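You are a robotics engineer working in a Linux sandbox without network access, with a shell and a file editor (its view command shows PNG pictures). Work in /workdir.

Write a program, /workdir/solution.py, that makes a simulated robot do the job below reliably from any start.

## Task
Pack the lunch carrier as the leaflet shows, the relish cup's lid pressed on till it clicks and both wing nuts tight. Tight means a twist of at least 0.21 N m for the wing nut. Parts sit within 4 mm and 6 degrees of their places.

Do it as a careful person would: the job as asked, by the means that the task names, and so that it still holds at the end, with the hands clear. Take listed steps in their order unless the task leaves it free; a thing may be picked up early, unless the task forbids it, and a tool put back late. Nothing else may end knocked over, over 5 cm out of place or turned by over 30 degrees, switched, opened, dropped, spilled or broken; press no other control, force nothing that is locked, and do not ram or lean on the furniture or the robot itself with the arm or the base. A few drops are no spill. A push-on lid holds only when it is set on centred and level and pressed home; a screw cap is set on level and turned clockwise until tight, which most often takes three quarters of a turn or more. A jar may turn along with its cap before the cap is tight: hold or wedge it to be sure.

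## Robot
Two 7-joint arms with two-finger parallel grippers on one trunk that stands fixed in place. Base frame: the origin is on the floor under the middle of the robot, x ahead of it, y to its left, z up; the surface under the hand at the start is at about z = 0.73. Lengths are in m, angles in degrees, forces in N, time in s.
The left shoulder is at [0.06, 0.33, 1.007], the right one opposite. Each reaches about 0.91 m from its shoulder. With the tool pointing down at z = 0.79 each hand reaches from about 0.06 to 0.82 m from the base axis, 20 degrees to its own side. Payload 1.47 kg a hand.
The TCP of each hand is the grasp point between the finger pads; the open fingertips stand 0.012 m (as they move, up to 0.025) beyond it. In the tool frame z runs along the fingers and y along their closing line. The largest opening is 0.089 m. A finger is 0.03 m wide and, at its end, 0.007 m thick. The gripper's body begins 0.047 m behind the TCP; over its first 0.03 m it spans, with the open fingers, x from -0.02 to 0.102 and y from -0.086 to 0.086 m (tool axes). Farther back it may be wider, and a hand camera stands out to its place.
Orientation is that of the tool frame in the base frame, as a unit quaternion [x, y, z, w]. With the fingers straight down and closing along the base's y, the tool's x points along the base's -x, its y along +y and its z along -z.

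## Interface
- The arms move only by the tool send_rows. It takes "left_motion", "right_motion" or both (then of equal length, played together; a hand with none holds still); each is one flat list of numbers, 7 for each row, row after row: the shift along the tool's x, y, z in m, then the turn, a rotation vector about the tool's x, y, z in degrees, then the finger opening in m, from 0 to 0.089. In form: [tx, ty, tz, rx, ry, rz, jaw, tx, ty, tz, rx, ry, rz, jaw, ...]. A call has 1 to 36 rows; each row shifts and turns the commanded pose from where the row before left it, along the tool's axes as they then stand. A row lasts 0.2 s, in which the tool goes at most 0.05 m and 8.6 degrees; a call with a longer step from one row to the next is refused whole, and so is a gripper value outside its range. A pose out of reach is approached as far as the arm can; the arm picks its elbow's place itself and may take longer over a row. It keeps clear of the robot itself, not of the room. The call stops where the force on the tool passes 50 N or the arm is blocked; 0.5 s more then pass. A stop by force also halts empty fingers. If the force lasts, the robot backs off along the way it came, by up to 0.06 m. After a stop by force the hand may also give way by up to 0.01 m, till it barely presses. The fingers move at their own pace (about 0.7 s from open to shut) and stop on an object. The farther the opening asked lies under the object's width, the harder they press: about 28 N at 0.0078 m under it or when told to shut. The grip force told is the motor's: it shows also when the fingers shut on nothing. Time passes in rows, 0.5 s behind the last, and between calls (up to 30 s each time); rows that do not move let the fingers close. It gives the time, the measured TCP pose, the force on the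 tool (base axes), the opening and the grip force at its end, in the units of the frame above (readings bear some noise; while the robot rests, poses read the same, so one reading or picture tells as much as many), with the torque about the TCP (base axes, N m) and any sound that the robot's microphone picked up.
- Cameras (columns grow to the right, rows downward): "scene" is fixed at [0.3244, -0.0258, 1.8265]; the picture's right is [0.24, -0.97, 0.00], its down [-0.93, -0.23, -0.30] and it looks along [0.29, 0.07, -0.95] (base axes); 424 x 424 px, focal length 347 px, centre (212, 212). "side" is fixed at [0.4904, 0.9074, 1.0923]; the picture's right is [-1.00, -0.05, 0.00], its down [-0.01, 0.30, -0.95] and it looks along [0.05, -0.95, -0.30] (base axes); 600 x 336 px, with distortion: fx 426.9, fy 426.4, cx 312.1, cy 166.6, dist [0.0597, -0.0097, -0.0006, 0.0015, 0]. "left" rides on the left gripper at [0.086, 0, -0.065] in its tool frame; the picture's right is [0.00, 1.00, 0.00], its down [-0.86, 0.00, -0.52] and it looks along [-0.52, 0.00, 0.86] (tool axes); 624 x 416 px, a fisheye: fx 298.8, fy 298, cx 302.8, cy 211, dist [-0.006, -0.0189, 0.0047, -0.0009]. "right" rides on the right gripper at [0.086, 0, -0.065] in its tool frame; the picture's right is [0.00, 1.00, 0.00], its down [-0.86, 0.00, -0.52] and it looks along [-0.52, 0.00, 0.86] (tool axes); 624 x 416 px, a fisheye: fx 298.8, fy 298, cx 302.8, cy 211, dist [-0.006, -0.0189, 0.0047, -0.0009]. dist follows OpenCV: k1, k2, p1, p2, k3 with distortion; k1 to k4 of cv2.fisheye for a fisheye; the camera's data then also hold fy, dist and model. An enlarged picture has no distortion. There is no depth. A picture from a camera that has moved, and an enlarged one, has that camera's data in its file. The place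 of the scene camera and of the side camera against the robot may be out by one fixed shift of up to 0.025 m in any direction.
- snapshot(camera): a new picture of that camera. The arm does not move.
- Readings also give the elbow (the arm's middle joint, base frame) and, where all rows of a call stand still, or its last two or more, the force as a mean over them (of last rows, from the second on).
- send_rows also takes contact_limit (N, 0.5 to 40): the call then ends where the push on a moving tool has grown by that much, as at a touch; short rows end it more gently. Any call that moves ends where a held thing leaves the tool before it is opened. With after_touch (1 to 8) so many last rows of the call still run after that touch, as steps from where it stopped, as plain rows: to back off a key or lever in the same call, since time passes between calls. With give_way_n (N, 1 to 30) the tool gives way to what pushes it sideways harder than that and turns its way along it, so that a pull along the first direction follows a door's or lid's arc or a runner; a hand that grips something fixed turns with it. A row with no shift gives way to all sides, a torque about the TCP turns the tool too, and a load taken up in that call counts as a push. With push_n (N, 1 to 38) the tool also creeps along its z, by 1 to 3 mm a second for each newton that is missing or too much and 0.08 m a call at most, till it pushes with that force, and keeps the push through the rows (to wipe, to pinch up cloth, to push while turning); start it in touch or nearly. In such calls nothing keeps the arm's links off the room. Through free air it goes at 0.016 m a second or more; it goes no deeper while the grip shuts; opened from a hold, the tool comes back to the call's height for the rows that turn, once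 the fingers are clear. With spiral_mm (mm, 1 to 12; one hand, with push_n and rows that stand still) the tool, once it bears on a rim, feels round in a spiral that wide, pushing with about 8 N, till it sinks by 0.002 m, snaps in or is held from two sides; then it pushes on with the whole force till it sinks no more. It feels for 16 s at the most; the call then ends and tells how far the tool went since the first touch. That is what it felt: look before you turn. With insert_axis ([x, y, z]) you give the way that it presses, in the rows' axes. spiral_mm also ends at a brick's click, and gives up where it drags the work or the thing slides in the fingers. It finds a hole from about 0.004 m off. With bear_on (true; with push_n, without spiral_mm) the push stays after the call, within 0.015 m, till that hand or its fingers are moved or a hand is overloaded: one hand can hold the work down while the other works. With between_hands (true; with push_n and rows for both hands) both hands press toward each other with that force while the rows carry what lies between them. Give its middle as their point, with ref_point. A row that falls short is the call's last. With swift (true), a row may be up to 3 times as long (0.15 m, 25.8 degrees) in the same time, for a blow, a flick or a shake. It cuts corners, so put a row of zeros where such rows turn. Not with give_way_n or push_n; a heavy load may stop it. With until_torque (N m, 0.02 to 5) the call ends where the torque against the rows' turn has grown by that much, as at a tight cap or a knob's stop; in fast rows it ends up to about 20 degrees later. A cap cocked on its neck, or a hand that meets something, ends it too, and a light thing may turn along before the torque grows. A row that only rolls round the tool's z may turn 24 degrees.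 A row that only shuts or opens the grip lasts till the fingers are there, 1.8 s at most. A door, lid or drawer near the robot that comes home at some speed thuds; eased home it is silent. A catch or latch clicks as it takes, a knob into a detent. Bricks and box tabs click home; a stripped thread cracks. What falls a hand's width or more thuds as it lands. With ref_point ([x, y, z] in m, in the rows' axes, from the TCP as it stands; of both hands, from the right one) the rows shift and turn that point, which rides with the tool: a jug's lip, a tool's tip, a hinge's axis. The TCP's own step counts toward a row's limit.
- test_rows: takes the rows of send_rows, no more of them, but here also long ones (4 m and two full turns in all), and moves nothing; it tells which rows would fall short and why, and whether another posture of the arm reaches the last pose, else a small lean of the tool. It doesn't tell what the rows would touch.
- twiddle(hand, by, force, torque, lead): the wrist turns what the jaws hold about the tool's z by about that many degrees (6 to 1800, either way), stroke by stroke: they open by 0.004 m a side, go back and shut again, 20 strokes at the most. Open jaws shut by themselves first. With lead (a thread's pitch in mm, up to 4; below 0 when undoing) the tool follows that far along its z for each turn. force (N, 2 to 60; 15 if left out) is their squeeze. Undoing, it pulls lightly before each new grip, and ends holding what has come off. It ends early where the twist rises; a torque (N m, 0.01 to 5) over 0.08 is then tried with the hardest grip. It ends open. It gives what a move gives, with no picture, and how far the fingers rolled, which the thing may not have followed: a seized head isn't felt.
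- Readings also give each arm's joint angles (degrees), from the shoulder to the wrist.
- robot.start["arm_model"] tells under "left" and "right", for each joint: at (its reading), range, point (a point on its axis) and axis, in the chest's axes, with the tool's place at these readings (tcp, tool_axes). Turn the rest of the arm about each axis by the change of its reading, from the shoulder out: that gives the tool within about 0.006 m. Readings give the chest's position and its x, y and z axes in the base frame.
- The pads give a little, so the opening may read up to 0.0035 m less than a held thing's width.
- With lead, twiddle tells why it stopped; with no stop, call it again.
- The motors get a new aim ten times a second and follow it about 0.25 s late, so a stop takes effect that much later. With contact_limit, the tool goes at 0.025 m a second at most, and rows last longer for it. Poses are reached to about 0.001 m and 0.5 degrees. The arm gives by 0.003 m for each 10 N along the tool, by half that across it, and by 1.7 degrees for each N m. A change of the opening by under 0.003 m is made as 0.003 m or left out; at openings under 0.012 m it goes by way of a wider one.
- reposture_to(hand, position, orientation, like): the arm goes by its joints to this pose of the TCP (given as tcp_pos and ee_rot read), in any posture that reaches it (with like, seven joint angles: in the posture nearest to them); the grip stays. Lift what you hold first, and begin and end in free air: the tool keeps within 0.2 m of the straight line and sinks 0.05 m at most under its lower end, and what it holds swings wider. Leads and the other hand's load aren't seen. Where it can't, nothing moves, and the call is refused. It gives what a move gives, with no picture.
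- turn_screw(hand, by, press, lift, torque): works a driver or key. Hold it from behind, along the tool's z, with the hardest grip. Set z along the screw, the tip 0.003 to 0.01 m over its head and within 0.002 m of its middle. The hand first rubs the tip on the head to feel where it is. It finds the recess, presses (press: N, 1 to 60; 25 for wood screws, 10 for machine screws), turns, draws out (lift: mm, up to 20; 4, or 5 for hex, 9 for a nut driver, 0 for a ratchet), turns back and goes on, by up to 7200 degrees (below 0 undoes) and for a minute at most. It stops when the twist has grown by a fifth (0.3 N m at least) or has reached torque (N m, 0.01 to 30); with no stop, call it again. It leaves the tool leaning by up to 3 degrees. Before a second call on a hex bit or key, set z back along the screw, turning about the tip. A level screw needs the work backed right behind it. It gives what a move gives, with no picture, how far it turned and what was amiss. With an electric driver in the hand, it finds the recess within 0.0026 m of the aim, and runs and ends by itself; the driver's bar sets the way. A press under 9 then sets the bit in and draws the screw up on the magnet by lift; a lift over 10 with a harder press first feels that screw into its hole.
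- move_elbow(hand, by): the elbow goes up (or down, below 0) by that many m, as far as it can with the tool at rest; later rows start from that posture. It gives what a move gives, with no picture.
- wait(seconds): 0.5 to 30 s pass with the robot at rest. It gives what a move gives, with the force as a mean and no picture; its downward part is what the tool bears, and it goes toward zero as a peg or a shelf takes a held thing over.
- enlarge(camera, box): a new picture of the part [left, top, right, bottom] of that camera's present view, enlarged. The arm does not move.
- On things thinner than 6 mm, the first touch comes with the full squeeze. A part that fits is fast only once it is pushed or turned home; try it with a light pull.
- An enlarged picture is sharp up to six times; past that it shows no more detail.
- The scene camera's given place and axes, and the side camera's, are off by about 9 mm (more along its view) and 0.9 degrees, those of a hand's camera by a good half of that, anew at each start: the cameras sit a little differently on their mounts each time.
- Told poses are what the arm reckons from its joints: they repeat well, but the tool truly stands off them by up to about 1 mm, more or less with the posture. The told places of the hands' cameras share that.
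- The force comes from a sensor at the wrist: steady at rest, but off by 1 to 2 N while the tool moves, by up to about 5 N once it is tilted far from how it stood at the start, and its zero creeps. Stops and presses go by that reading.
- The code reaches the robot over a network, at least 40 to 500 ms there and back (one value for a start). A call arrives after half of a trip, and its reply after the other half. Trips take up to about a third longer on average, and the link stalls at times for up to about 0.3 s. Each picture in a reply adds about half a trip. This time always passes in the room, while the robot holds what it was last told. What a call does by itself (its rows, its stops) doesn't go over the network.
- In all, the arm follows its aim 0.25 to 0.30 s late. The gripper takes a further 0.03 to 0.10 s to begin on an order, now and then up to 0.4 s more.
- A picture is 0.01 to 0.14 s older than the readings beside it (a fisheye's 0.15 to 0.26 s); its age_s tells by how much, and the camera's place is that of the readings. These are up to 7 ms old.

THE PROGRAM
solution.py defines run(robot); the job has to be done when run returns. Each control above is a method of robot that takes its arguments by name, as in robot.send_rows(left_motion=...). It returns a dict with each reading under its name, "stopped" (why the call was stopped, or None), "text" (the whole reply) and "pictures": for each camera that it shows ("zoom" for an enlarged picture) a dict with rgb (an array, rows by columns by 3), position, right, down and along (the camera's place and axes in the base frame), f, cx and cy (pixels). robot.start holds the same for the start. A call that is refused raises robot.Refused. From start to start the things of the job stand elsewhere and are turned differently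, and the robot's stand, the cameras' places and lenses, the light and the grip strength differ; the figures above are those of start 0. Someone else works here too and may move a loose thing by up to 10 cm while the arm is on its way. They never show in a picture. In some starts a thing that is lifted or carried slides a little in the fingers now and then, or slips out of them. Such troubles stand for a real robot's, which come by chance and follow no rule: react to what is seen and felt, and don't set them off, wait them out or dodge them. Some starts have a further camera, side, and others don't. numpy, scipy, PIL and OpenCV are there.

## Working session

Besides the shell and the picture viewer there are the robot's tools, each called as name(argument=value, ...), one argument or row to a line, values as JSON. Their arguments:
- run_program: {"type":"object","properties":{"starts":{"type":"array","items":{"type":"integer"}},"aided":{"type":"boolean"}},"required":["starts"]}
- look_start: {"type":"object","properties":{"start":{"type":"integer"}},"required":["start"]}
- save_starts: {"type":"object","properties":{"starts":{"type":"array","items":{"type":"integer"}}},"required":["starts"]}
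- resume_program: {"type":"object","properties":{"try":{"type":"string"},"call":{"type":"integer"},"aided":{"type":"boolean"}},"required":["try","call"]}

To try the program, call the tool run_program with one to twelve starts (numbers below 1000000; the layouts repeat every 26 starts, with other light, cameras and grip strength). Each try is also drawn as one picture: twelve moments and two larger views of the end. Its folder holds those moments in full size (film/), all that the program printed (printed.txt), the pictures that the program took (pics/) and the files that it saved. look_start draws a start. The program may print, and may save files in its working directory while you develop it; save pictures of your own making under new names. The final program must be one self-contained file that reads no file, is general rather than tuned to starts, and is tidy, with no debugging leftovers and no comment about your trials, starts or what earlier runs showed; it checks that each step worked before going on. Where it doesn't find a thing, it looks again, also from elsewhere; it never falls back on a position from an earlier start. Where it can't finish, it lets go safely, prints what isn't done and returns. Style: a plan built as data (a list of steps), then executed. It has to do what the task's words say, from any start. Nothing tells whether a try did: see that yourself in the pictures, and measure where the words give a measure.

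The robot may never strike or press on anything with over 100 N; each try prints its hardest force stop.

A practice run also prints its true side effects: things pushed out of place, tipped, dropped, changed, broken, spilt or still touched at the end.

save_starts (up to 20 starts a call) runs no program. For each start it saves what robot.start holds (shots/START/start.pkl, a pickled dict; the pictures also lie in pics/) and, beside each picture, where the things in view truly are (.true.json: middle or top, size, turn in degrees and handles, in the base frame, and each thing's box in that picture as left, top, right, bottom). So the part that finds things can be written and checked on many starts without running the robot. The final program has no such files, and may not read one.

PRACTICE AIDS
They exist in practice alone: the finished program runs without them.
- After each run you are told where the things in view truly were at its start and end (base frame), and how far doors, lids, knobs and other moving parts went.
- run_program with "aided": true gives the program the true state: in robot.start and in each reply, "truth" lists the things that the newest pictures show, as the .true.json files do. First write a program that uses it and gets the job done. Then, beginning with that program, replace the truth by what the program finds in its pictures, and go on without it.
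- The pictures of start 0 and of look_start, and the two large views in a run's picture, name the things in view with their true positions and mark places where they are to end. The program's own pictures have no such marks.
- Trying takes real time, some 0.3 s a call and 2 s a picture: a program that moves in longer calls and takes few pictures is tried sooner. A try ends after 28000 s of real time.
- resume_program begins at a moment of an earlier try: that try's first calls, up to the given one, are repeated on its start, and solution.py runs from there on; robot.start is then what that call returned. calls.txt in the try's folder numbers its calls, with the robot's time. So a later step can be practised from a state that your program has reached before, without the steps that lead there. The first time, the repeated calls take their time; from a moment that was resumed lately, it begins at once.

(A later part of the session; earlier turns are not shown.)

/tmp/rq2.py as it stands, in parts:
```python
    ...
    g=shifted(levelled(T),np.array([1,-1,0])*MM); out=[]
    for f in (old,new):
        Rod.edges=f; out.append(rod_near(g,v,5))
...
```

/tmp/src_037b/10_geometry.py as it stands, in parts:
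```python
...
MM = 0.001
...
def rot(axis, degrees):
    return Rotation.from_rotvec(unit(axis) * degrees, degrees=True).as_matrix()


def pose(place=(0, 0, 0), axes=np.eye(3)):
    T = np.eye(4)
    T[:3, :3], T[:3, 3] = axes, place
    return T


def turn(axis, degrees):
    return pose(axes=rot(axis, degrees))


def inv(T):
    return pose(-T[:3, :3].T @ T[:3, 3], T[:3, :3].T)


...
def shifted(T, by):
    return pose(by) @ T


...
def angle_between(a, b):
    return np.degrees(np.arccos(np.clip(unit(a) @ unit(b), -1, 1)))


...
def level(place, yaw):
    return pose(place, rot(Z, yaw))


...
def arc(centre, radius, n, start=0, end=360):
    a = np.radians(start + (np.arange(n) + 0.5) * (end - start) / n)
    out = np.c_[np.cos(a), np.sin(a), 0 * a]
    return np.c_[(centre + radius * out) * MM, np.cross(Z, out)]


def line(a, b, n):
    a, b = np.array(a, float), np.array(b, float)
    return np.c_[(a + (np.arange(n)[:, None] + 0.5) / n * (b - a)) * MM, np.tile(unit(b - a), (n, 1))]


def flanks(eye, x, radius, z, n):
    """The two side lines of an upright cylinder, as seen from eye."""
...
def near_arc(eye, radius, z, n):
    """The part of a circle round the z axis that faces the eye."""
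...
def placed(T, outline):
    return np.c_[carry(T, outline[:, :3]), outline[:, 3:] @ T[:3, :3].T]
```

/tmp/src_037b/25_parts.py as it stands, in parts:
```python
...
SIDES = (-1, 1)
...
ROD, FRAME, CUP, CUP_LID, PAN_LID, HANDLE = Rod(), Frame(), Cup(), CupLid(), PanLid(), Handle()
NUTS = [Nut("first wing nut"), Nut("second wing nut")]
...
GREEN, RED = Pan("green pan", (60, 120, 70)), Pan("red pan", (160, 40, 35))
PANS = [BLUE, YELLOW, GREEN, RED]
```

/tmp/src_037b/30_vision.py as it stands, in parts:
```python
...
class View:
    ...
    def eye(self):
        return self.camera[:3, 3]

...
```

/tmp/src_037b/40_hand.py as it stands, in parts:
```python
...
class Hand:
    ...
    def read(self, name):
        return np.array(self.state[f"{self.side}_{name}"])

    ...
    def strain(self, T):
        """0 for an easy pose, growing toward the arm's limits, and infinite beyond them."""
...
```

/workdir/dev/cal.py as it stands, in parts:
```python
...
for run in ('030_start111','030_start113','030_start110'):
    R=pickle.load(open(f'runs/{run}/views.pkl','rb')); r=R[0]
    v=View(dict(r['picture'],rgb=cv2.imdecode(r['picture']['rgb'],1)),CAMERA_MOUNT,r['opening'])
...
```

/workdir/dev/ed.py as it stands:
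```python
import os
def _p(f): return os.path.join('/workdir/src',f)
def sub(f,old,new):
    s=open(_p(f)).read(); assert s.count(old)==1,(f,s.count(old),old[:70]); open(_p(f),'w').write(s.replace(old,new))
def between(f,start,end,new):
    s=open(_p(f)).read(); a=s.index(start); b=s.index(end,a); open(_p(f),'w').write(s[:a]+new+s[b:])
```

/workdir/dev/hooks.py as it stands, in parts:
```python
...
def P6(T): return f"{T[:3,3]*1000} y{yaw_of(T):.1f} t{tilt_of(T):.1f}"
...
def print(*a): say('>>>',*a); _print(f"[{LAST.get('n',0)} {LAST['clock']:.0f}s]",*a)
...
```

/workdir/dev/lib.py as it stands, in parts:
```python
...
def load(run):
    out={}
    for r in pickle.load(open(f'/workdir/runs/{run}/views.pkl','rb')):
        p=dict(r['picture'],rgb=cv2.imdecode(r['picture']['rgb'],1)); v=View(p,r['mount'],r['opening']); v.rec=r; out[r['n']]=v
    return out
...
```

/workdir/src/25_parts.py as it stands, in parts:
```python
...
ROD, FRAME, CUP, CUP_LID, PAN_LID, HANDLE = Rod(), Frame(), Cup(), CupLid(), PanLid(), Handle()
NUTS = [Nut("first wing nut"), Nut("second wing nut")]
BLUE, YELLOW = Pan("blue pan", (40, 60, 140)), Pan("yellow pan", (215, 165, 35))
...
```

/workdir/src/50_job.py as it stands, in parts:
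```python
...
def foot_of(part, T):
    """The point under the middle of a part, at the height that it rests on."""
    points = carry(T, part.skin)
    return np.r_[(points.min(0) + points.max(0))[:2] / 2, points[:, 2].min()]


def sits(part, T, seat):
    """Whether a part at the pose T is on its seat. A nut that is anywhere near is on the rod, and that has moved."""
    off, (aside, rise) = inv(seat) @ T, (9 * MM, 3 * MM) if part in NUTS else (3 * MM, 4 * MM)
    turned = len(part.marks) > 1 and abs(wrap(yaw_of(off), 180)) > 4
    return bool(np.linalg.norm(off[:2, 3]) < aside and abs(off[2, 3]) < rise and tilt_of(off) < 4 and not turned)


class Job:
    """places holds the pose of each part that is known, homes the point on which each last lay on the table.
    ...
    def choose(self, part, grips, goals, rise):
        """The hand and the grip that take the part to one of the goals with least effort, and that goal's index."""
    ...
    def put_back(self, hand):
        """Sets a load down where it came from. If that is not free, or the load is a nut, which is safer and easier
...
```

View /tmp/m.png

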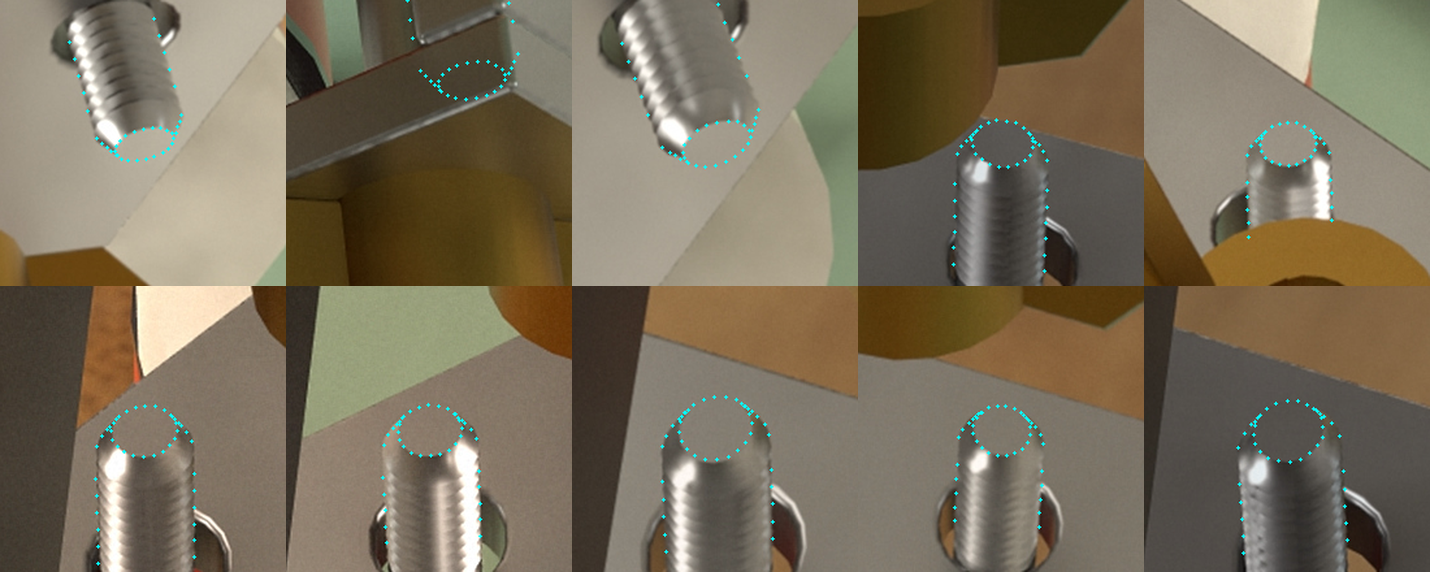

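```bash
cd /workdir && cat > /tmp/e4.py <<'E'
exec(open('/workdir/dev/ed.py').read())
between('25_parts.py','''        if angle_between(eye, Z) < 60:''','''        across = rot(Z, front)''','''        if angle_between(eye, Z) < 65:
            grazed = np.degrees(np.arccos(max(-1, -0.57 * eye[2] / (np.hypot(*eye[:2]) + 1e-9))))
            rims = [arc((0, 0, -1.8), 3.03, 1 + int(grazed / 15 - 6.5), front + s * 95, front + s * grazed)
                    for s in SIDES]
            bevels = [placed(turn(Z, front + s * grazed), line((3.03, 0, -1.8), (2, 0, 0), 4))
                      for s in SIDES if grazed < 170]
            return np.vstack([arc((0, 0, 0), 2, 20), *rims, *bevels, flanks(eye, 0, 3.03, (-13, -3), 7),
                              flanks(eye, 0, 3, (-40, -17), 4), near_arc(eye, 3, -13.8, 6)])
''')
E
python /tmp/e4.py; sed -i 's/for f in (old,new)/for f in (new,old)/' /tmp/rq2.py; python /tmp/rq2.py | head -8; ./build.sh dev/hooks.py dev/x9.py; awk 'length>120' src/*.py; python -m pyflakes <(cat src/*.py) 2>&1 | head; python dev/fake.py 2>&1 | tail -5; rm -rf /tmp/src_038; cp -r src /tmp/src_038
```

```text
037_start124 669 el30 q0.38 old 0.43 new 0.43 shift 0.00
037_start130 1006 el34 q0.16 old 0.28 new 0.28 shift 0.00
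037_start124 658 el36 q0.37 old 0.43 new 0.45 shift 0.01
035_start118 496 el45 q0.46 old 0.49 new 0.49 shift 0.00
037_start121 655 el46 q0.54 old 0.57 new 0.58 shift 0.00
036_start108 568 el47 q0.45 old 0.48 new 0.48 shift 0.00
030_start108 692 el48 q0.51 old 0.53 new 0.53 shift 0.20
037_start121 457 el49 q0.52 old 0.56 new 0.56 shift 0.00
2156 solution.py
python3.13: No module named pyflakes
Traceback (most recent call last):
  File "/workdir/dev/fake.py", line 27, in <module>
    _print('home',{p.name:T for p,T in job.homes.items() if p is CUP_LID})
                                       ^^^
NameError: name 'job' is not defined. Did you mean: 'Job'?
```

```bash
cd /workdir && cat > /tmp/n4.py <<'E'
import sys; sys.argv=sys.argv[:1]
exec(open('/workdir/dev/nuts.py').read())
import json
for run,n,s in (('037_start123',414,19),('037_start129',554,25),('037_start131',395,1),('037_start120',417,16)):
    R_=pickle.load(open(f'runs/{run}/views.pkl','rb')); at=[x for x in R_ if x['n']==n][0]['fits']['first wing nut'][1]
    f=(glob.glob(f'shots/{s}/*scene*.true.json')+glob.glob(f'shots/{s}/pics/*scene*.true.json'))[0]; d=json.load(open(f)); d=d if isinstance(d,list) else d.get('things',d)
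    frame=level((.55,0,.73),90); job=Job(r); job.places={FRAME:frame}
    pans=[t for t in d if 'pan' in t['name'] and 'lid' not in t['name']]
    for p,t in zip(PANS,pans): job.homes[p]=np.r_[t['centre'][:2],.738]
    for p,h in zip(PANS+[PAN_LID,HANDLE],(7,45,83,121,157.5,155)): job.places[p]=frame@pose(h*MM*Z); job.packed.append(p)
    nut=NUTS[0]; job.places[nut]=at
    h,g,k=job.choose(nut,moving_grips,[at],0.04); del job.places[nut]; job.homes[nut]=foot_of(nut,at)
    h.load,h.hold,h.attitude,h.grip=nut,inv(g.at),at,g
    job.put_down=lambda hand,place: print(run,[np.round(t['centre'][:2],2).tolist() for t in pans],'->',P6(place),hand.strain(place@inv(hand.hold)))
    job.put_back(h)
    print(sits(nut,shifted(at,4*MM*X),at),sits(RED,shifted(at,4*MM*X),at))
E
python /tmp/n4.py
```

```text
037_start123 [[0.56, -0.44], [0.57, 0.34], [0.56, -0.29], [0.56, 0.13]] -> [ 569.32 -291.66  744.59] y-95.21 t82.3 0.6490654992450043
True False
037_start129 [[0.59, -0.31], [0.56, 0.43], [0.56, -0.14], [0.56, 0.28]] -> [ 586.75 -307.44  742.24] y-50.68 t24.3 0.24391942486826002
True False
037_start131 [[0.52, -0.25], [0.53, 0.55], [0.57, -0.06], [0.51, 0.35]] -> [ 508.38 -249.28  744.75] y96.45 t89.5 0.46574556064167194
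True False
037_start120 [[0.56, -0.39], [0.52, 0.36], [0.56, -0.24], [0.56, 0.18]] -> [ 550.43 -393.01  745.03] y104.83 t90.2 0.6756450455844736
False True
```

run_program(
  starts=[149,155,154,156,132,133,134,135,136,137,138,139],
)

```text
start 149: the program ran to its end; ended at 1681 s after 1084 calls; force stops 0; side effects: none; picture: runs/038_start149/film.png
truly, at the start (base frame, m): carrier frame middle [0.532, -0.064, 0.83], turned 100.0 degrees; blue lunch pan middle [0.56, -0.44, 0.759], turned 0.0 degrees; yellow lunch pan middle [0.568, 0.335, 0.759], turned -54.0 degrees; green lunch pan middle [0.56, -0.29, 0.759], turned 0.0 degrees; red lunch pan middle [0.56, 0.13, 0.759], turned 0.0 degrees; relish cup middle [0.735, 0.17, 0.75], turned -90.0 degrees; lunch pan lid middle [0.733, 0.285, 0.751], turned -90.0 degrees; carrier handle middle [0.735, -0.31, 0.778], turned -90.0 degrees; relish cup lid middle [0.735, 0.088, 0.744], turned -90.0 degrees; wing nut middle [0.8, -0.372, 0.738], turned -140.0 degrees; wing nut middle [0.691, -0.359, 0.745], turned -129.0 degrees; parts board middle [0.63, 0.205, 0.734], turned -90.0 degrees
truly, at the end (base frame, m): carrier frame middle [0.533, -0.06, 0.83], turned 99.0 degrees; blue lunch pan middle [0.534, -0.06, 0.757], turned 99.0 degrees; yellow lunch pan middle [0.534, -0.061, 0.795], turned 99.0 degrees; green lunch pan middle [0.535, -0.06, 0.833], turned 98.0 degrees; red lunch pan middle [0.534, -0.061, 0.871], turned -81.0 degrees; relish cup middle [0.535, -0.062, 0.871], turned -52.0 degrees; lunch pan lid middle [0.534, -0.062, 0.9], turned -31.0 degrees; carrier handle middle [0.534, -0.06, 0.925], turned -81.0 degrees; relish cup lid middle [0.535, -0.062,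 0.88], turned -72.0 degrees; wing nut middle [0.544, -0.134, 0.929], turned 152.0 degrees; wing nut middle [0.522, 0.013, 0.929], turned -5.0 degrees; parts board middle [0.626, -0.363, 0.734], turned -90.0 degrees
truly, parts that move: brown carton left bottom flap turns from 90 (shut) to 0 (open) degrees: 0 at the start, 0 to 0 on the way, 0 at the end; brown carton back bottom flap turns from 90 (shut) to 0 (open) degrees: 0 at the start, 0 to 0 on the way, 0 at the end; brown carton front bottom flap turns from 90 (shut) to 0 (open) degrees: 0 at the start, 0 to 0 on the way, 0 at the end; second towel arm turns from 0 (shut) to 122 (open) degrees: 77 at the start, 77 to 77 on the way, 77 at the end; lowest towel arm turns from 0 (shut) to 122 (open) degrees: 42 at the start, 42 to 42 on the way, 42 at the end
[422 645s] Could not set the first wing nut on a rod: the right hand gets no hold of the first wing nut.
[1084 1681s] The carrier is packed and both wing nuts are tight.

start 155: the program ran to its end; ended at 1839 s after 992 calls; force stops 0; side effects: none; picture: runs/038_start155/film.png
truly, at the start (base frame, m): carrier frame middle [0.543, 0.086, 0.83], turned 104.0 degrees; blue lunch pan middle [0.59, -0.311, 0.759], turned 29.0 degrees; yellow lunch pan middle [0.56, 0.43, 0.759], turned 0.0 degrees; green lunch pan middle [0.56, -0.14, 0.759], turned 0.0 degrees; red lunch pan middle [0.56, 0.28, 0.759], turned 0.0 degrees; relish cup middle [0.735, 0.32, 0.75], turned -90.0 degrees; lunch pan lid middle [0.733, 0.435, 0.751], turned -90.0 degrees; carrier handle middle [0.735, -0.16, 0.778], turned -90.0 degrees; relish cup lid middle [0.735, 0.238, 0.744], turned -90.0 degrees; wing nut middle [0.785, -0.259, 0.745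], turned -109.0 degrees; wing nut middle [0.76, -0.315, 0.747], turned -90.0 degrees; parts board middle [0.63, 0.355, 0.734], turned -90.0 degrees
truly, at the end (base frame, m): carrier frame middle [0.544, 0.091, 0.83], turned 100.0 degrees; blue lunch pan middle [0.546, 0.091, 0.757], turned -80.0 degrees; yellow lunch pan middle [0.545, 0.092, 0.795], turned -81.0 degrees; green lunch pan middle [0.545, 0.091, 0.833], turned -81.0 degrees; red lunch pan middle [0.546, 0.091, 0.871], turned -81.0 degrees; relish cup middle [0.545, 0.089, 0.871], turned -35.0 degrees; lunch pan lid middle [0.545, 0.091, 0.9], turned -174.0 degrees; carrier handle middle [0.544, 0.091, 0.925], turned -81.0 degrees; relish cup lid middle [0.545, 0.089, 0.88], turned -55.0 degrees; wing nut middle [0.557, 0.018, 0.929], turned 144.0 degrees; wing nut middle [0.532, 0.164, 0.929], turned -31.0 degrees; parts board middle [0.63, 0.355, 0.734], turned -90.0 degrees; parts board middle [0.63, -0.216, 0.734], turned -90.0 degrees
truly, parts that move: second towel arm turns from 0 (shut) to 122 (open) degrees: 77 at the start, 77 to 77 on the way, 77 at the end; lowest towel arm turns from 0 (shut) to 122 (open) degrees: 42 at the start, 42 to 42 on the way, 42 at the end
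[992 1839s] The carrier is packed and both wing nuts are tight.

start 154: the program ran to its end; ended at 1814 s after 1047 calls; force stops 0; side effects: none; picture: runs/038_start154/film.png
truly, at the start (base frame, m): carrier frame middle [0.579, 0.035, 0.83], turned -2.0 degrees; blue lunch pan middle [0.509, -0.36, 0.759], turned -10.0 degrees; yellow lunch pan middle [0.514, 0.439, 0.759], turned -62.0 degrees; green lunch pan middle [0.528, -0.208, 0.759], turned 4.0 degrees; red lunch pan middle [0.529, 0.247, 0.759], turned -175.0 degrees; relish cup middle [0.733, 0.267, 0.75], turned -90.0 degrees; lunch pan lid middle [0.731, 0.382, 0.751], turned -90.0 degrees; carrier handle middle [0.735, -0.21, 0.778], turned -90.0 degrees; relish cup lid middle [0.733, 0.185, 0.744], turned -90.0 degrees; wing nut middle [0.776, -0.318, 0.745], turned 142.0 degrees; wing nut middle [0.76, -0.365, 0.747], turned -90.0 degrees; parts board middle [0.63, -0.265, 0.734], turned -90.0 degrees; parts board middle [0.628, 0.302, 0.734], turned -90.0 degrees
truly, at the end (base frame, m): carrier frame middle [0.579, 0.036, 0.83], turned -30.0 degrees; blue lunch pan middle [0.58, 0.036, 0.757], turned -30.0 degrees; yellow lunch pan middle [0.579, 0.035, 0.795], turned -30.0 degrees; green lunch pan middle [0.578, 0.035, 0.833], turned -30.0 degrees; red lunch pan middle [0.578, 0.036, 0.871], turned 150.0 degrees; relish cup middle [0.58, 0.036, 0.871], turned -99.0 degrees; lunch pan lid middle [0.577, 0.037, 0.9], turned 102.0 degrees; carrier handle middle [0.578, 0.036, 0.925], turned 150.0 degrees; relish cup lid middle [0.58, 0.036, 0.88], turned -79.0 degrees; wing nut middle [0.643, -0.001, 0.929], turned 34.0 degrees; wing nut middle [0.515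, 0.073, 0.929], turned 78.0 degrees; parts board middle [0.628, 0.302, 0.734], turned -90.0 degrees; parts board middle [0.63, -0.265, 0.734], turned -90.0 degrees
truly, parts that move: second towel arm turns from 0 (shut) to 122 (open) degrees: 77 at the start, 77 to 77 on the way, 77 at the end; third towel arm turns from 0 (shut) to 122 (open) degrees: 117 at the start, 117 to 117 on the way, 117 at the end
[428 722s] Could not set the first wing nut on a rod: the right arm was stopped: stopped in row 5 (right hand): the held thing left the tool; the commanded pose is now the measured one.
[1047 1813s] The carrier is packed and both wing nuts are tight.

start 156: the program ran to its end; ended at 2006 s after 971 calls; force stops 0; side effects: none; picture: runs/038_start156/film.png
truly, at the start (base frame, m): carrier frame middle [0.586, -0.031, 0.83], turned -96.0 degrees; blue lunch pan middle [0.529, -0.406, 0.759], turned 154.0 degrees; yellow lunch pan middle [0.504, 0.374, 0.759], turned -144.0 degrees; green lunch pan middle [0.56, -0.24, 0.759], turned 0.0 degrees; red lunch pan middle [0.56, 0.18, 0.759], turned 0.0 degrees; relish cup middle [0.748, 0.238, 0.75], turned 87.0 degrees; lunch pan lid middle [0.733, 0.335, 0.751], turned -90.0 degrees; carrier handle middle [0.735, -0.26, 0.778], turned -90.0 degrees; relish cup lid middle [0.735, 0.138, 0.744], turned -90.0 degrees; wing nut middle [0.722, -0.376, 0.745], turned 38.0 degrees; wing nut middle [0.694, -0.328, 0.745], turned -32.0 degrees; parts board middle [0.63, 0.255, 0.734], turned -90.0 degrees
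truly, at the end (base frame, m): carrier frame middle [0.583, -0.026, 0.83], turned -104.0 degrees; blue lunch pan middle [0.584, -0.025, 0.757], turned -104.0 degrees; yellow lunch pan middle [0.585, -0.026, 0.795], turned 76.0 degrees; green lunch pan middle [0.585, -0.026, 0.833], turned 76.0 degrees; red lunch pan middle [0.584, -0.026, 0.871], turned -104.0 degrees; relish cup middle [0.583, -0.027, 0.871], turned 100.0 degrees; lunch pan lid middle [0.582, -0.025, 0.9], turned -158.0 degrees; carrier handle middle [0.583, -0.025, 0.925], turned -104.0 degrees; relish cup lid middle [0.583, -0.027, 0.88], turned -98.0 degrees; wing nut middle [0.602, 0.046, 0.929], turned 31.0 degrees; wing nut middle [0.565, -0.098, 0.929], turned 99.0 degrees; parts board middle [0.631, -0.315, 0.734], turned -90.0 degrees; parts board middle [0.63, 0.255, 0.734], turned -90.0 degrees
truly, parts that move: second towel arm turns from 0 (shut) to 122 (open) degrees: 77 at the start, 77 to 77 on the way, 77 at the end
[971 2006s] The carrier is packed and both wing nuts are tight.

start 132: the program ran to its end; ended at 1678 s after 939 calls; force stops 0; side effects: none; picture: runs/038_start132/film.png
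truly, at the start (base frame, m): carrier frame middle [0.542, 0.107, 0.83], turned -96.0 degrees; blue lunch pan middle [0.541, -0.226, 0.759], turned 178.0 degrees; yellow lunch pan middle [0.509, 0.547, 0.759], turned 91.0 degrees; green lunch pan middle [0.543, -0.098, 0.759], turned 0.0 degrees; red lunch pan middle [0.547, 0.336, 0.759], turned -4.0 degrees; relish cup middle [0.724, 0.363, 0.75], turned -94.0 degrees; lunch pan lid middle [0.731, 0.478, 0.751], turned -94.0 degrees; carrier handle middle [0.735, -0.11, 0.778], turned -90.0 degrees; relish cup lid middle [0.718, 0.281, 0.744], turned -94.0 degrees; wing nut middle [0.666, -0.238, 0.745], turned 60.0 degrees; wing nut middle [0.675, -0.167, 0.745], turned -130.0 degrees; parts board middle [0.63, -0.165, 0.734], turned -90.0 degrees; parts board middle [0.622, 0.406, 0.734], turned -94.0 degrees
truly, at the end (base frame, m): carrier frame middle [0.54, 0.113, 0.83], turned -94.0 degrees; blue lunch pan middle [0.54, 0.113, 0.757], turned 86.0 degrees; yellow lunch pan middle [0.54, 0.112, 0.795], turned 87.0 degrees; green lunch pan middle [0.541, 0.113, 0.833], turned 87.0 degrees; red lunch pan middle [0.541, 0.112, 0.871], turned -94.0 degrees; relish cup middle [0.541, 0.113, 0.871], turned 168.0 degrees; lunch pan lid middle [0.539, 0.112, 0.9], turned 148.0 degrees; carrier handle middle [0.54, 0.113, 0.925], turned -93.0 degrees; relish cup lid middle [0.541, 0.113, 0.88], turned -96.0 degrees; wing nut middle [0.535, 0.039, 0.929], turned 126.0 degrees; wing nut middle [0.544, 0.187, 0.929], turned 55.0 degrees; parts board middle [0.622, 0.406, 0.734], turned -94.0 degrees
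truly, parts that move: second towel arm turns from 0 (shut) to 122 (open) degrees: 77 at the start, 77 to 77 on the way, 77 at the end
[939 1678s] The carrier is packed and both wing nuts are tight.

start 133: the program ran to its end; ended at 1981 s after 1262 calls; force stops 0; side effects: none; picture: runs/038_start133/film.png
truly, at the start (base frame, m): carrier frame middle [0.535, -0.014, 0.83], turned 108.0 degrees; blue lunch pan middle [0.532, -0.399, 0.759], turned -4.0 degrees; yellow lunch pan middle [0.522, 0.399, 0.759], turned -103.0 degrees; green lunch pan middle [0.537, -0.221, 0.759], turned -155.0 degrees; red lunch pan middle [0.545, 0.192, 0.759], turned -166.0 degrees; relish cup middle [0.735, 0.22, 0.75], turned -90.0 degrees; lunch pan lid middle [0.733, 0.335, 0.751], turned -90.0 degrees; carrier handle middle [0.735, -0.26, 0.778], turned -90.0 degrees; relish cup lid middle [0.735, 0.138, 0.744], turned -90.0 degrees; wing nut middle [0.654, -0.376, 0.745], turned -7.0 degrees; wing nut middle [0.787, -0.296, 0.745], turned -172.0 degrees; parts board middle [0.63, -0.315, 0.734], turned -90.0 degrees; parts board middle [0.63, 0.255, 0.734], turned -90.0 degrees
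truly, at the end (base frame, m): carrier frame middle [0.535, -0.013, 0.83], turned 112.0 degrees; blue lunch pan middle [0.535, -0.012, 0.757], turned 112.0 degrees; yellow lunch pan middle [0.536, -0.013, 0.795], turned 112.0 degrees; green lunch pan middle [0.535, -0.013, 0.833], turned 111.0 degrees; red lunch pan middle [0.536, -0.012, 0.871], turned -68.0 degrees; relish cup middle [0.536, -0.012, 0.871], turned -98.0 degrees; lunch pan lid middle [0.536, -0.012, 0.9], turned 114.0 degrees; carrier handle middle [0.536, -0.013, 0.925], turned -68.0 degrees; relish cup lid middle [0.536, -0.012, 0.88], turned 118.0 degrees; wing nut middle [0.563, -0.081, 0.929], turned 132.0 degrees; wing nut middle [0.508, 0.056, 0.929], turned 160.0 degrees; parts board middle [0.63, -0.314, 0.734], turned -90.0 degrees; parts board middle [0.63, 0.255, 0.734], turned -90.0 degrees
truly, parts that move: second towel arm turns from 0 (shut) to 122 (open) degrees: 77 at the start, 77 to 77 on the way, 77 at the end; lowest towel arm turns from 0 (shut) to 122 (open) degrees: 42 at the start, 42 to 42 on the way, 42 at the end
[191 312s] Could not thread the red pan on the rods: the right hand gets no hold of the red pan.
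[279 448s] Could not set the relish cup in the red pan: the relish cup is no longer where it was.
[355 565s] Could not set the lid on the relish cup: the left arm was stopped: stopped in row 13 (left hand): the held thing left the tool; the commanded pose is now the measured one.
[565 908s] Could not set the first wing nut on a rod: the right arm was stopped: stopped in row 8 (right hand): the held thing left the tool; the commanded pose is now the measured one.
[606 969s] Could not set the first wing nut on a rod: the right hand gets no hold of the first wing nut.
[648 1031s] Could not set the first wing nut on a rod: the right arm was stopped: stopped in row 10 (right hand): the held thing left the tool; the commanded pose is now the measured one.
[1262 1981s] The carrier is packed and both wing nuts are tight.

start 134: the program ran to its end; ended at 1567 s after 996 calls; force stops 0; side effects: none; picture: runs/038_start134/film.png
truly, at the start (base frame, m): carrier frame middle [0.55, -0.076, 0.83], turned -105.0 degrees; blue lunch pan middle [0.537, -0.465, 0.759], turned 61.0 degrees; yellow lunch pan middle [0.562, 0.319, 0.759], turned 111.0 degrees; green lunch pan middle [0.56, -0.29, 0.759], turned 0.0 degrees; red lunch pan middle [0.559, 0.136, 0.759], turned -1.0 degrees; relish cup middle [0.735, 0.173, 0.75], turned -91.0 degrees; lunch pan lid middle [0.735, 0.288, 0.751], turned -91.0 degrees; carrier handle middle [0.735, -0.31, 0.778], turned -90.0 degrees; relish cup lid middle [0.733, 0.091, 0.744], turned -91.0 degrees; wing nut middle [0.691, -0.415, 0.745], turned -40.0 degrees; wing nut middle [0.784, -0.398, 0.745], turned 95.0 degrees; parts board middle [0.63, 0.209, 0.734], turned -91.0 degrees; parts board middle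 [0.63, -0.365, 0.734], turned -90.0 degrees
truly, at the end (base frame, m): carrier frame middle [0.551, -0.075, 0.83], turned -103.0 degrees; blue lunch pan middle [0.552, -0.074, 0.757], turned 77.0 degrees; yellow lunch pan middle [0.552, -0.075, 0.795], turned -103.0 degrees; green lunch pan middle [0.552, -0.075, 0.833], turned 76.0 degrees; red lunch pan middle [0.552, -0.075, 0.871], turned 77.0 degrees; relish cup middle [0.552, -0.075, 0.871], turned -70.0 degrees; lunch pan lid middle [0.552, -0.075, 0.9], turned -70.0 degrees; carrier handle middle [0.551, -0.074, 0.925], turned -103.0 degrees; relish cup lid middle [0.552, -0.075, 0.88], turned -70.0 degrees; wing nut middle [0.568, -0.003, 0.929], turned 34.0 degrees; wing nut middle [0.534, -0.147, 0.929], turned 118.0 degrees; parts board middle [0.631, -0.366, 0.734], turned -90.0 degrees
truly, parts that move: brown carton left bottom flap turns from 90 (shut) to 0 (open) degrees: 0 at the start, 0 to 0 on the way, 0 at the end; brown carton back wall turns from 90 (shut) to 0 (open) degrees: 178 at the start, 178 to 178 on the way, 178 at the end; brown carton back bottom flap turns from 90 (shut) to 0 (open) degrees: 0 at the start, 0 to 0 on the way, 0 at the end; brown carton right bottom flap turns from 90 (shut) to 0 (open) degrees: -0 at the start, -0 to -0 on the way, -0 at the end; second towel arm turns from 0 (shut) to 122 (open) degrees: 77 at the start, 77 to 77 on the way, 77 at the end; third towel arm turns from 0 (shut) to 122 (open) degrees: 117 at the start, 117 to 117 on the way, 117 at the end; lowest towel arm turns from 0 (shut) to 122 (open) degrees: 42 at the start, 42 to 42 on the way, 42 at the end
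[996 1567s] The carrier is packed and both wing nuts are tight.

start 135: the program ran to its end; ended at 1822 s after 1009 calls; force stops 0; side effects: none; picture: runs/038_start135/film.png
truly, at the start (base frame, m): carrier frame middle [0.59, -0.08, 0.83], turned -90.0 degrees; blue lunch pan middle [0.56, -0.44, 0.759], turned 0.0 degrees; yellow lunch pan middle [0.505, 0.332, 0.759], turned -56.0 degrees; green lunch pan middle [0.53, -0.273, 0.759], turned -152.0 degrees; red lunch pan middle [0.545, 0.13, 0.759], turned -3.0 degrees; relish cup middle [0.722, 0.161, 0.75], turned -93.0 degrees; lunch pan lid middle [0.727, 0.276, 0.751], turned -93.0 degrees; carrier handle middle [0.735, -0.31, 0.778], turned -90.0 degrees; relish cup lid middle [0.718, 0.079, 0.744], turned -93.0 degrees; wing nut middle [0.792, -0.401, 0.745], turned 42.0 degrees; wing nut middle [0.684, -0.463, 0.745], turned -96.0 degrees; parts board middle [0.619, 0.202, 0.734], turned -93.0 degrees; parts board middle [0.63, -0.365, 0.734], turned -90.0 degrees
truly, at the end (base frame, m): carrier frame middle [0.59, -0.079, 0.83], turned -92.0 degrees; blue lunch pan middle [0.591, -0.078, 0.757], turned 88.0 degrees; yellow lunch pan middle [0.591, -0.078, 0.795], turned 89.0 degrees; green lunch pan middle [0.591, -0.078, 0.833], turned -92.0 degrees; red lunch pan middle [0.591, -0.079, 0.871], turned 88.0 degrees; relish cup middle [0.592, -0.081, 0.871], turned -76.0 degrees; lunch pan lid middle [0.592, -0.079, 0.9], turned -155.0 degrees; carrier handle middle [0.591, -0.079, 0.925], turned -92.0 degrees; relish cup lid middle [0.592, -0.081, 0.88], turned -76.0 degrees; wing nut middle [0.588, -0.152, 0.929], turned 137.0 degrees; wing nut middle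 [0.592, -0.005, 0.929], turned -33.0 degrees; parts board middle [0.63, -0.365, 0.734], turned -90.0 degrees
truly, parts that move: brown carton back bottom flap turns from 90 (shut) to 0 (open) degrees: 0 at the start, 0 to 0 on the way, 0 at the end; brown carton back wall turns from 90 (shut) to 0 (open) degrees: 178 at the start, 178 to 178 on the way, 178 at the end; second towel arm turns from 0 (shut) to 122 (open) degrees: 77 at the start, 77 to 77 on the way, 77 at the end; lowest towel arm turns from 0 (shut) to 122 (open) degrees: 42 at the start, 42 to 42 on the way, 42 at the end
[359 652s] Could not set the pan lid on the red pan: the red pan is no longer where it was.
[1009 1822s] The carrier is packed and both wing nuts are tight.

start 136: the program ran to its end; ended at 1599 s after 1042 calls; force stops 0; side effects: none; picture: runs/038_start136/film.png
truly, at the start (base frame, m): carrier frame middle [0.59, 0.013, 0.83], turned -83.0 degrees; blue lunch pan middle [0.588, -0.349, 0.759], turned 91.0 degrees; yellow lunch pan middle [0.51, 0.429, 0.759], turned 137.0 degrees; green lunch pan middle [0.53, -0.188, 0.759], turned 178.0 degrees; red lunch pan middle [0.56, 0.23, 0.759], turned 0.0 degrees; relish cup middle [0.77, 0.29, 0.75], turned -90.0 degrees; lunch pan lid middle [0.733, 0.385, 0.751], turned -90.0 degrees; carrier handle middle [0.735, -0.21, 0.778], turned -90.0 degrees; relish cup lid middle [0.735, 0.188, 0.744], turned -90.0 degrees; wing nut middle [0.649, -0.225, 0.745], turned -40.0 degrees; wing nut middle [0.76, -0.365, 0.747], turned -90.0 degrees; parts board middle [0.63, -0.265, 0.734], turned -90.0 degrees; parts board middle [0.63, 0.305, 0.734], turned -90.0 degrees
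truly, at the end (base frame, m): carrier frame middle [0.593, 0.015, 0.83], turned -84.0 degrees; blue lunch pan middle [0.594, 0.015, 0.757], turned -84.0 degrees; yellow lunch pan middle [0.592, 0.014, 0.795], turned -84.0 degrees; green lunch pan middle [0.594, 0.015, 0.833], turned -84.0 degrees; red lunch pan middle [0.593, 0.015, 0.871], turned -84.0 degrees; relish cup middle [0.593, 0.013, 0.871], turned 49.0 degrees; lunch pan lid middle [0.592, 0.014, 0.9], turned 170.0 degrees; carrier handle middle [0.594, 0.015, 0.925], turned -84.0 degrees; relish cup lid middle [0.593, 0.013, 0.88], turned -31.0 degrees; wing nut middle [0.601, -0.058, 0.929], turned 150.0 degrees; wing nut middle [0.585, 0.089, 0.929], turned -21.0 degrees; parts board middle [0.63, 0.305, 0.734], turned -90.0 degrees; parts board middle [0.63, -0.265, 0.734], turned -90.0 degrees
truly, parts that move: brown carton back bottom flap turns from 90 (shut) to 0 (open) degrees: 0 at the start, 0 to 0 on the way, 0 at the end; brown carton left bottom flap turns from 90 (shut) to 0 (open) degrees: 0 at the start, 0 to 0 on the way, 0 at the end; second towel arm turns from 0 (shut) to 122 (open) degrees: 77 at the start, 77 to 77 on the way, 77 at the end
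[421 642s] Could not thread the handle on the rods: the handle does not go over the rods.
[670 1014s] Could not set the second wing nut on the other rod: the second wing nut is no longer where it was.
[1042 1599s] The carrier is packed and both wing nuts are tight.

start 137: the program ran to its end; ended at 1564 s after 1043 calls; force stops 0; side effects: none; picture: runs/038_start137/film.png
truly, at the start (base frame, m): carrier frame middle [0.555, -0.083, 0.83], turned 29.0 degrees; blue lunch pan middle [0.56, -0.44, 0.759], turned 0.0 degrees; yellow lunch pan middle [0.53, 0.352, 0.759], turned 13.0 degrees; green lunch pan middle [0.56, -0.29, 0.759], turned 0.0 degrees; red lunch pan middle [0.507, 0.136, 0.759], turned 5.0 degrees; relish cup middle [0.724, 0.154, 0.75], turned -93.0 degrees; lunch pan lid middle [0.728, 0.269, 0.751], turned -93.0 degrees; carrier handle middle [0.735, -0.31, 0.778], turned -90.0 degrees; relish cup lid middle [0.72, 0.072, 0.744], turned -93.0 degrees; wing nut middle [0.791, -0.397, 0.745], turned 76.0 degrees; wing nut middle [0.693, -0.382, 0.745], turned -127.0 degrees; parts board middle [0.621, 0.194, 0.734], turned -93.0 degrees; parts board middle [0.63, -0.365, 0.734], turned -90.0 degrees
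truly, at the end (base frame, m): carrier frame middle [0.555, -0.088, 0.83], turned 33.0 degrees; blue lunch pan middle [0.557, -0.088, 0.757], turned 34.0 degrees; yellow lunch pan middle [0.555, -0.089, 0.795], turned 33.0 degrees; green lunch pan middle [0.555, -0.088, 0.833], turned 33.0 degrees; red lunch pan middle [0.556, -0.089, 0.873], turned 34.0 degrees; relish cup middle [0.556, -0.087, 0.872], turned -49.0 degrees; lunch pan lid middle [0.556, -0.089, 0.902], turned 12.0 degrees; carrier handle middle [0.555, -0.089, 0.926], turned -146.0 degrees; relish cup lid middle [0.556, -0.087, 0.881], turned -49.0 degrees; wing nut middle [0.839, -0.137, 0.736], turned -154.0 degrees; wing nut middle [0.494, -0.129, 0.929], turned -88.0 degrees; parts board middle [0.631, -0.365, 0.734], turned -90.0 degrees
truly, parts that move: second towel arm turns from 0 (shut) to 122 (open) degrees: 77 at the start, 77 to 77 on the way, 77 at the end; lowest towel arm turns from 0 (shut) to 122 (open) degrees: 42 at the start, 42 to 42 on the way, 42 at the end
[47 81s] Could not thread the blue pan on the rods: the right arm was stopped: stopped in row 4 (right hand): the held thing left the tool; the commanded pose is now the measured one.
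[500 728s] Could not set the first wing nut on a rod: the right arm was stopped: stopped in row 14 (right hand): the held thing left the tool; the commanded pose is now the measured one.
[749 1123s] Could not set the second wing nut on the other rod: the second wing nut is no longer where it was.
[777 1164s] Could not set the second wing nut on the other rod: the second wing nut is no longer where it was.
[807 1212s] Could not set the second wing nut on the other rod: the second wing nut is no longer where it was.
[870 1305s] Could not set the second wing nut on the other rod: the second wing nut is no longer where it was.
[900 1352s] Could not set the second wing nut on the other rod: the second wing nut is no longer where it was.
[956 1434s] Could not set the second wing nut on the other rod: there is no free way to take the second wing nut.
[996 1488s] Could not set the second wing nut on the other rod: there is no free way to take the second wing nut.
[1023 1527s] Could not set the second wing nut on the other rod: the second wing nut is no longer where it was.
[1043 1564s] Not done: set the second wing nut on the other rod; spin the second wing nut down; tighten the first wing nut; tighten the second wing nut.

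start 138: the program ran to its end; ended at 1763 s after 937 calls; force stops 0; side effects: none; picture: runs/038_start138/film.png
truly, at the start (base frame, m): carrier frame middle [0.578, -0.047, 0.83], turned -98.0 degrees; blue lunch pan middle [0.525, -0.383, 0.759], turned 2.0 degrees; yellow lunch pan middle [0.533, 0.351, 0.759], turned 83.0 degrees; green lunch pan middle [0.56, -0.24, 0.759], turned 0.0 degrees; red lunch pan middle [0.56, 0.18, 0.759], turned 0.0 degrees; relish cup middle [0.735, 0.22, 0.75], turned -90.0 degrees; lunch pan lid middle [0.733, 0.335, 0.751], turned -90.0 degrees; carrier handle middle [0.735, -0.26, 0.778], turned -90.0 degrees; relish cup lid middle [0.735, 0.138, 0.744], turned -90.0 degrees; wing nut middle [0.747, -0.399, 0.745], turned -7.0 degrees; wing nut middle [0.691, -0.325, 0.745], turned 65.0 degrees; parts board middle [0.63, 0.255, 0.734], turned -90.0 degrees
truly, at the end (base frame, m): carrier frame middle [0.577, -0.042, 0.83], turned -100.0 degrees; blue lunch pan middle [0.577, -0.042, 0.757], turned 80.0 degrees; yellow lunch pan middle [0.578, -0.042, 0.795], turned -100.0 degrees; green lunch pan middle [0.577, -0.042, 0.833], turned 80.0 degrees; red lunch pan middle [0.578, -0.041, 0.871], turned 80.0 degrees; relish cup middle [0.58, -0.041, 0.871], turned -72.0 degrees; lunch pan lid middle [0.576, -0.04, 0.9], turned -172.0 degrees; carrier handle middle [0.578, -0.041, 0.925], turned -100.0 degrees; relish cup lid middle [0.58, -0.041, 0.88], turned -72.0 degrees; wing nut middle [0.564, -0.115, 0.929], turned 122.0 degrees; wing nut middle [0.589, 0.031, 0.929], turned 10.0 degrees; parts board middle [0.63, -0.315, 0.734], turned -90.0 degrees; parts board middle [0.63,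 0.255, 0.734], turned -90.0 degrees
truly, parts that move: brown carton back wall turns from 90 (shut) to 0 (open) degrees: 178 at the start, 178 to 178 on the way, 178 at the end; brown carton back bottom flap turns from 90 (shut) to 0 (open) degrees: 0 at the start, 0 to 0 on the way, 0 at the end; brown carton right bottom flap turns from 90 (shut) to 0 (open) degrees: -0 at the start, -0 to -0 on the way, -0 at the end; second towel arm turns from 0 (shut) to 122 (open) degrees: 77 at the start, 77 to 77 on the way, 77 at the end
[937 1763s] The carrier is packed and both wing nuts are tight.

start 139: the program ran to its end; ended at 1666 s after 1041 calls; force stops 0; side effects: none; picture: runs/038_start139/film.png
truly, at the start (base frame, m): carrier frame middle [0.58, 0.009, 0.83], turned -75.0 degrees; blue lunch pan middle [0.484, -0.355, 0.759], turned 85.0 degrees; yellow lunch pan middle [0.507, 0.44, 0.759], turned -46.0 degrees; green lunch pan middle [0.56, -0.19, 0.759], turned 0.0 degrees; red lunch pan middle [0.547, 0.233, 0.759], turned -2.0 degrees; relish cup middle [0.724, 0.265, 0.75], turned -92.0 degrees; lunch pan lid middle [0.727, 0.38, 0.751], turned -92.0 degrees; carrier handle middle [0.735, -0.21, 0.778], turned -90.0 degrees; relish cup lid middle [0.721, 0.184, 0.744], turned -92.0 degrees; wing nut middle [0.791, -0.345, 0.745], turned -167.0 degrees; wing nut middle [0.678, -0.309, 0.745], turned -7.0 degrees; parts board middle [0.621, 0.305, 0.734], turned -92.0 degrees
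truly, at the end (base frame, m): carrier frame middle [0.577, 0.01, 0.83], turned -75.0 degrees; blue lunch pan middle [0.578, 0.011, 0.757], turned -75.0 degrees; yellow lunch pan middle [0.577, 0.009, 0.795], turned 105.0 degrees; green lunch pan middle [0.578, 0.009, 0.833], turned -75.0 degrees; red lunch pan middle [0.579, 0.01, 0.871], turned -75.0 degrees; relish cup middle [0.577, 0.009, 0.871], turned -54.0 degrees; lunch pan lid middle [0.577, 0.011, 0.9], turned 147.0 degrees; carrier handle middle [0.577, 0.01, 0.925], turned -75.0 degrees; relish cup lid middle [0.577, 0.009, 0.88], turned -53.0 degrees; wing nut middle [0.597, -0.061, 0.929], turned 127.0 degrees; wing nut middle [0.558, 0.082, 0.929], turned 28.0 degrees; parts board middle [0.62, 0.305, 0.734], turned -93.0 degrees; parts board middle [0.63, -0.265, 0.734], turned -90.0 degrees
truly, parts that move: second towel arm turns from 0 (shut) to 122 (open) degrees: 77 at the start, 77 to 77 on the way, 77 at the end; third towel arm turns from 0 (shut) to 122 (open) degrees: 117 at the start, 117 to 117 on the way, 117 at the end
[1041 1666s] The carrier is packed and both wing nuts are tight.
```

```bash
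cd /workdir; ls; wc -l src/*; ls runs | tail -30
```

```text
__pycache__
build.sh
dev
pics
runs
shots
solution.py
src
start0
  228 src/10_geometry.py
   37 src/20_gripper.py
  180 src/25_parts.py
  217 src/30_vision.py
  154 src/35_finding.py
  274 src/40_hand.py
  126 src/45_grips.py
  748 src/50_job.py
   64 src/60_plan.py
 2028 total
032_start111
033_start111
034_start116
035_start118
035_start119
036_start108
037_start120
037_start121
037_start122
037_start123
037_start124
037_start125
037_start126
037_start127
037_start128
037_start129
037_start130
037_start131
038_start132
038_start133
038_start134
038_start135
038_start136
038_start137
038_start138
038_start139
038_start149
038_start154
038_start155
038_start156
```

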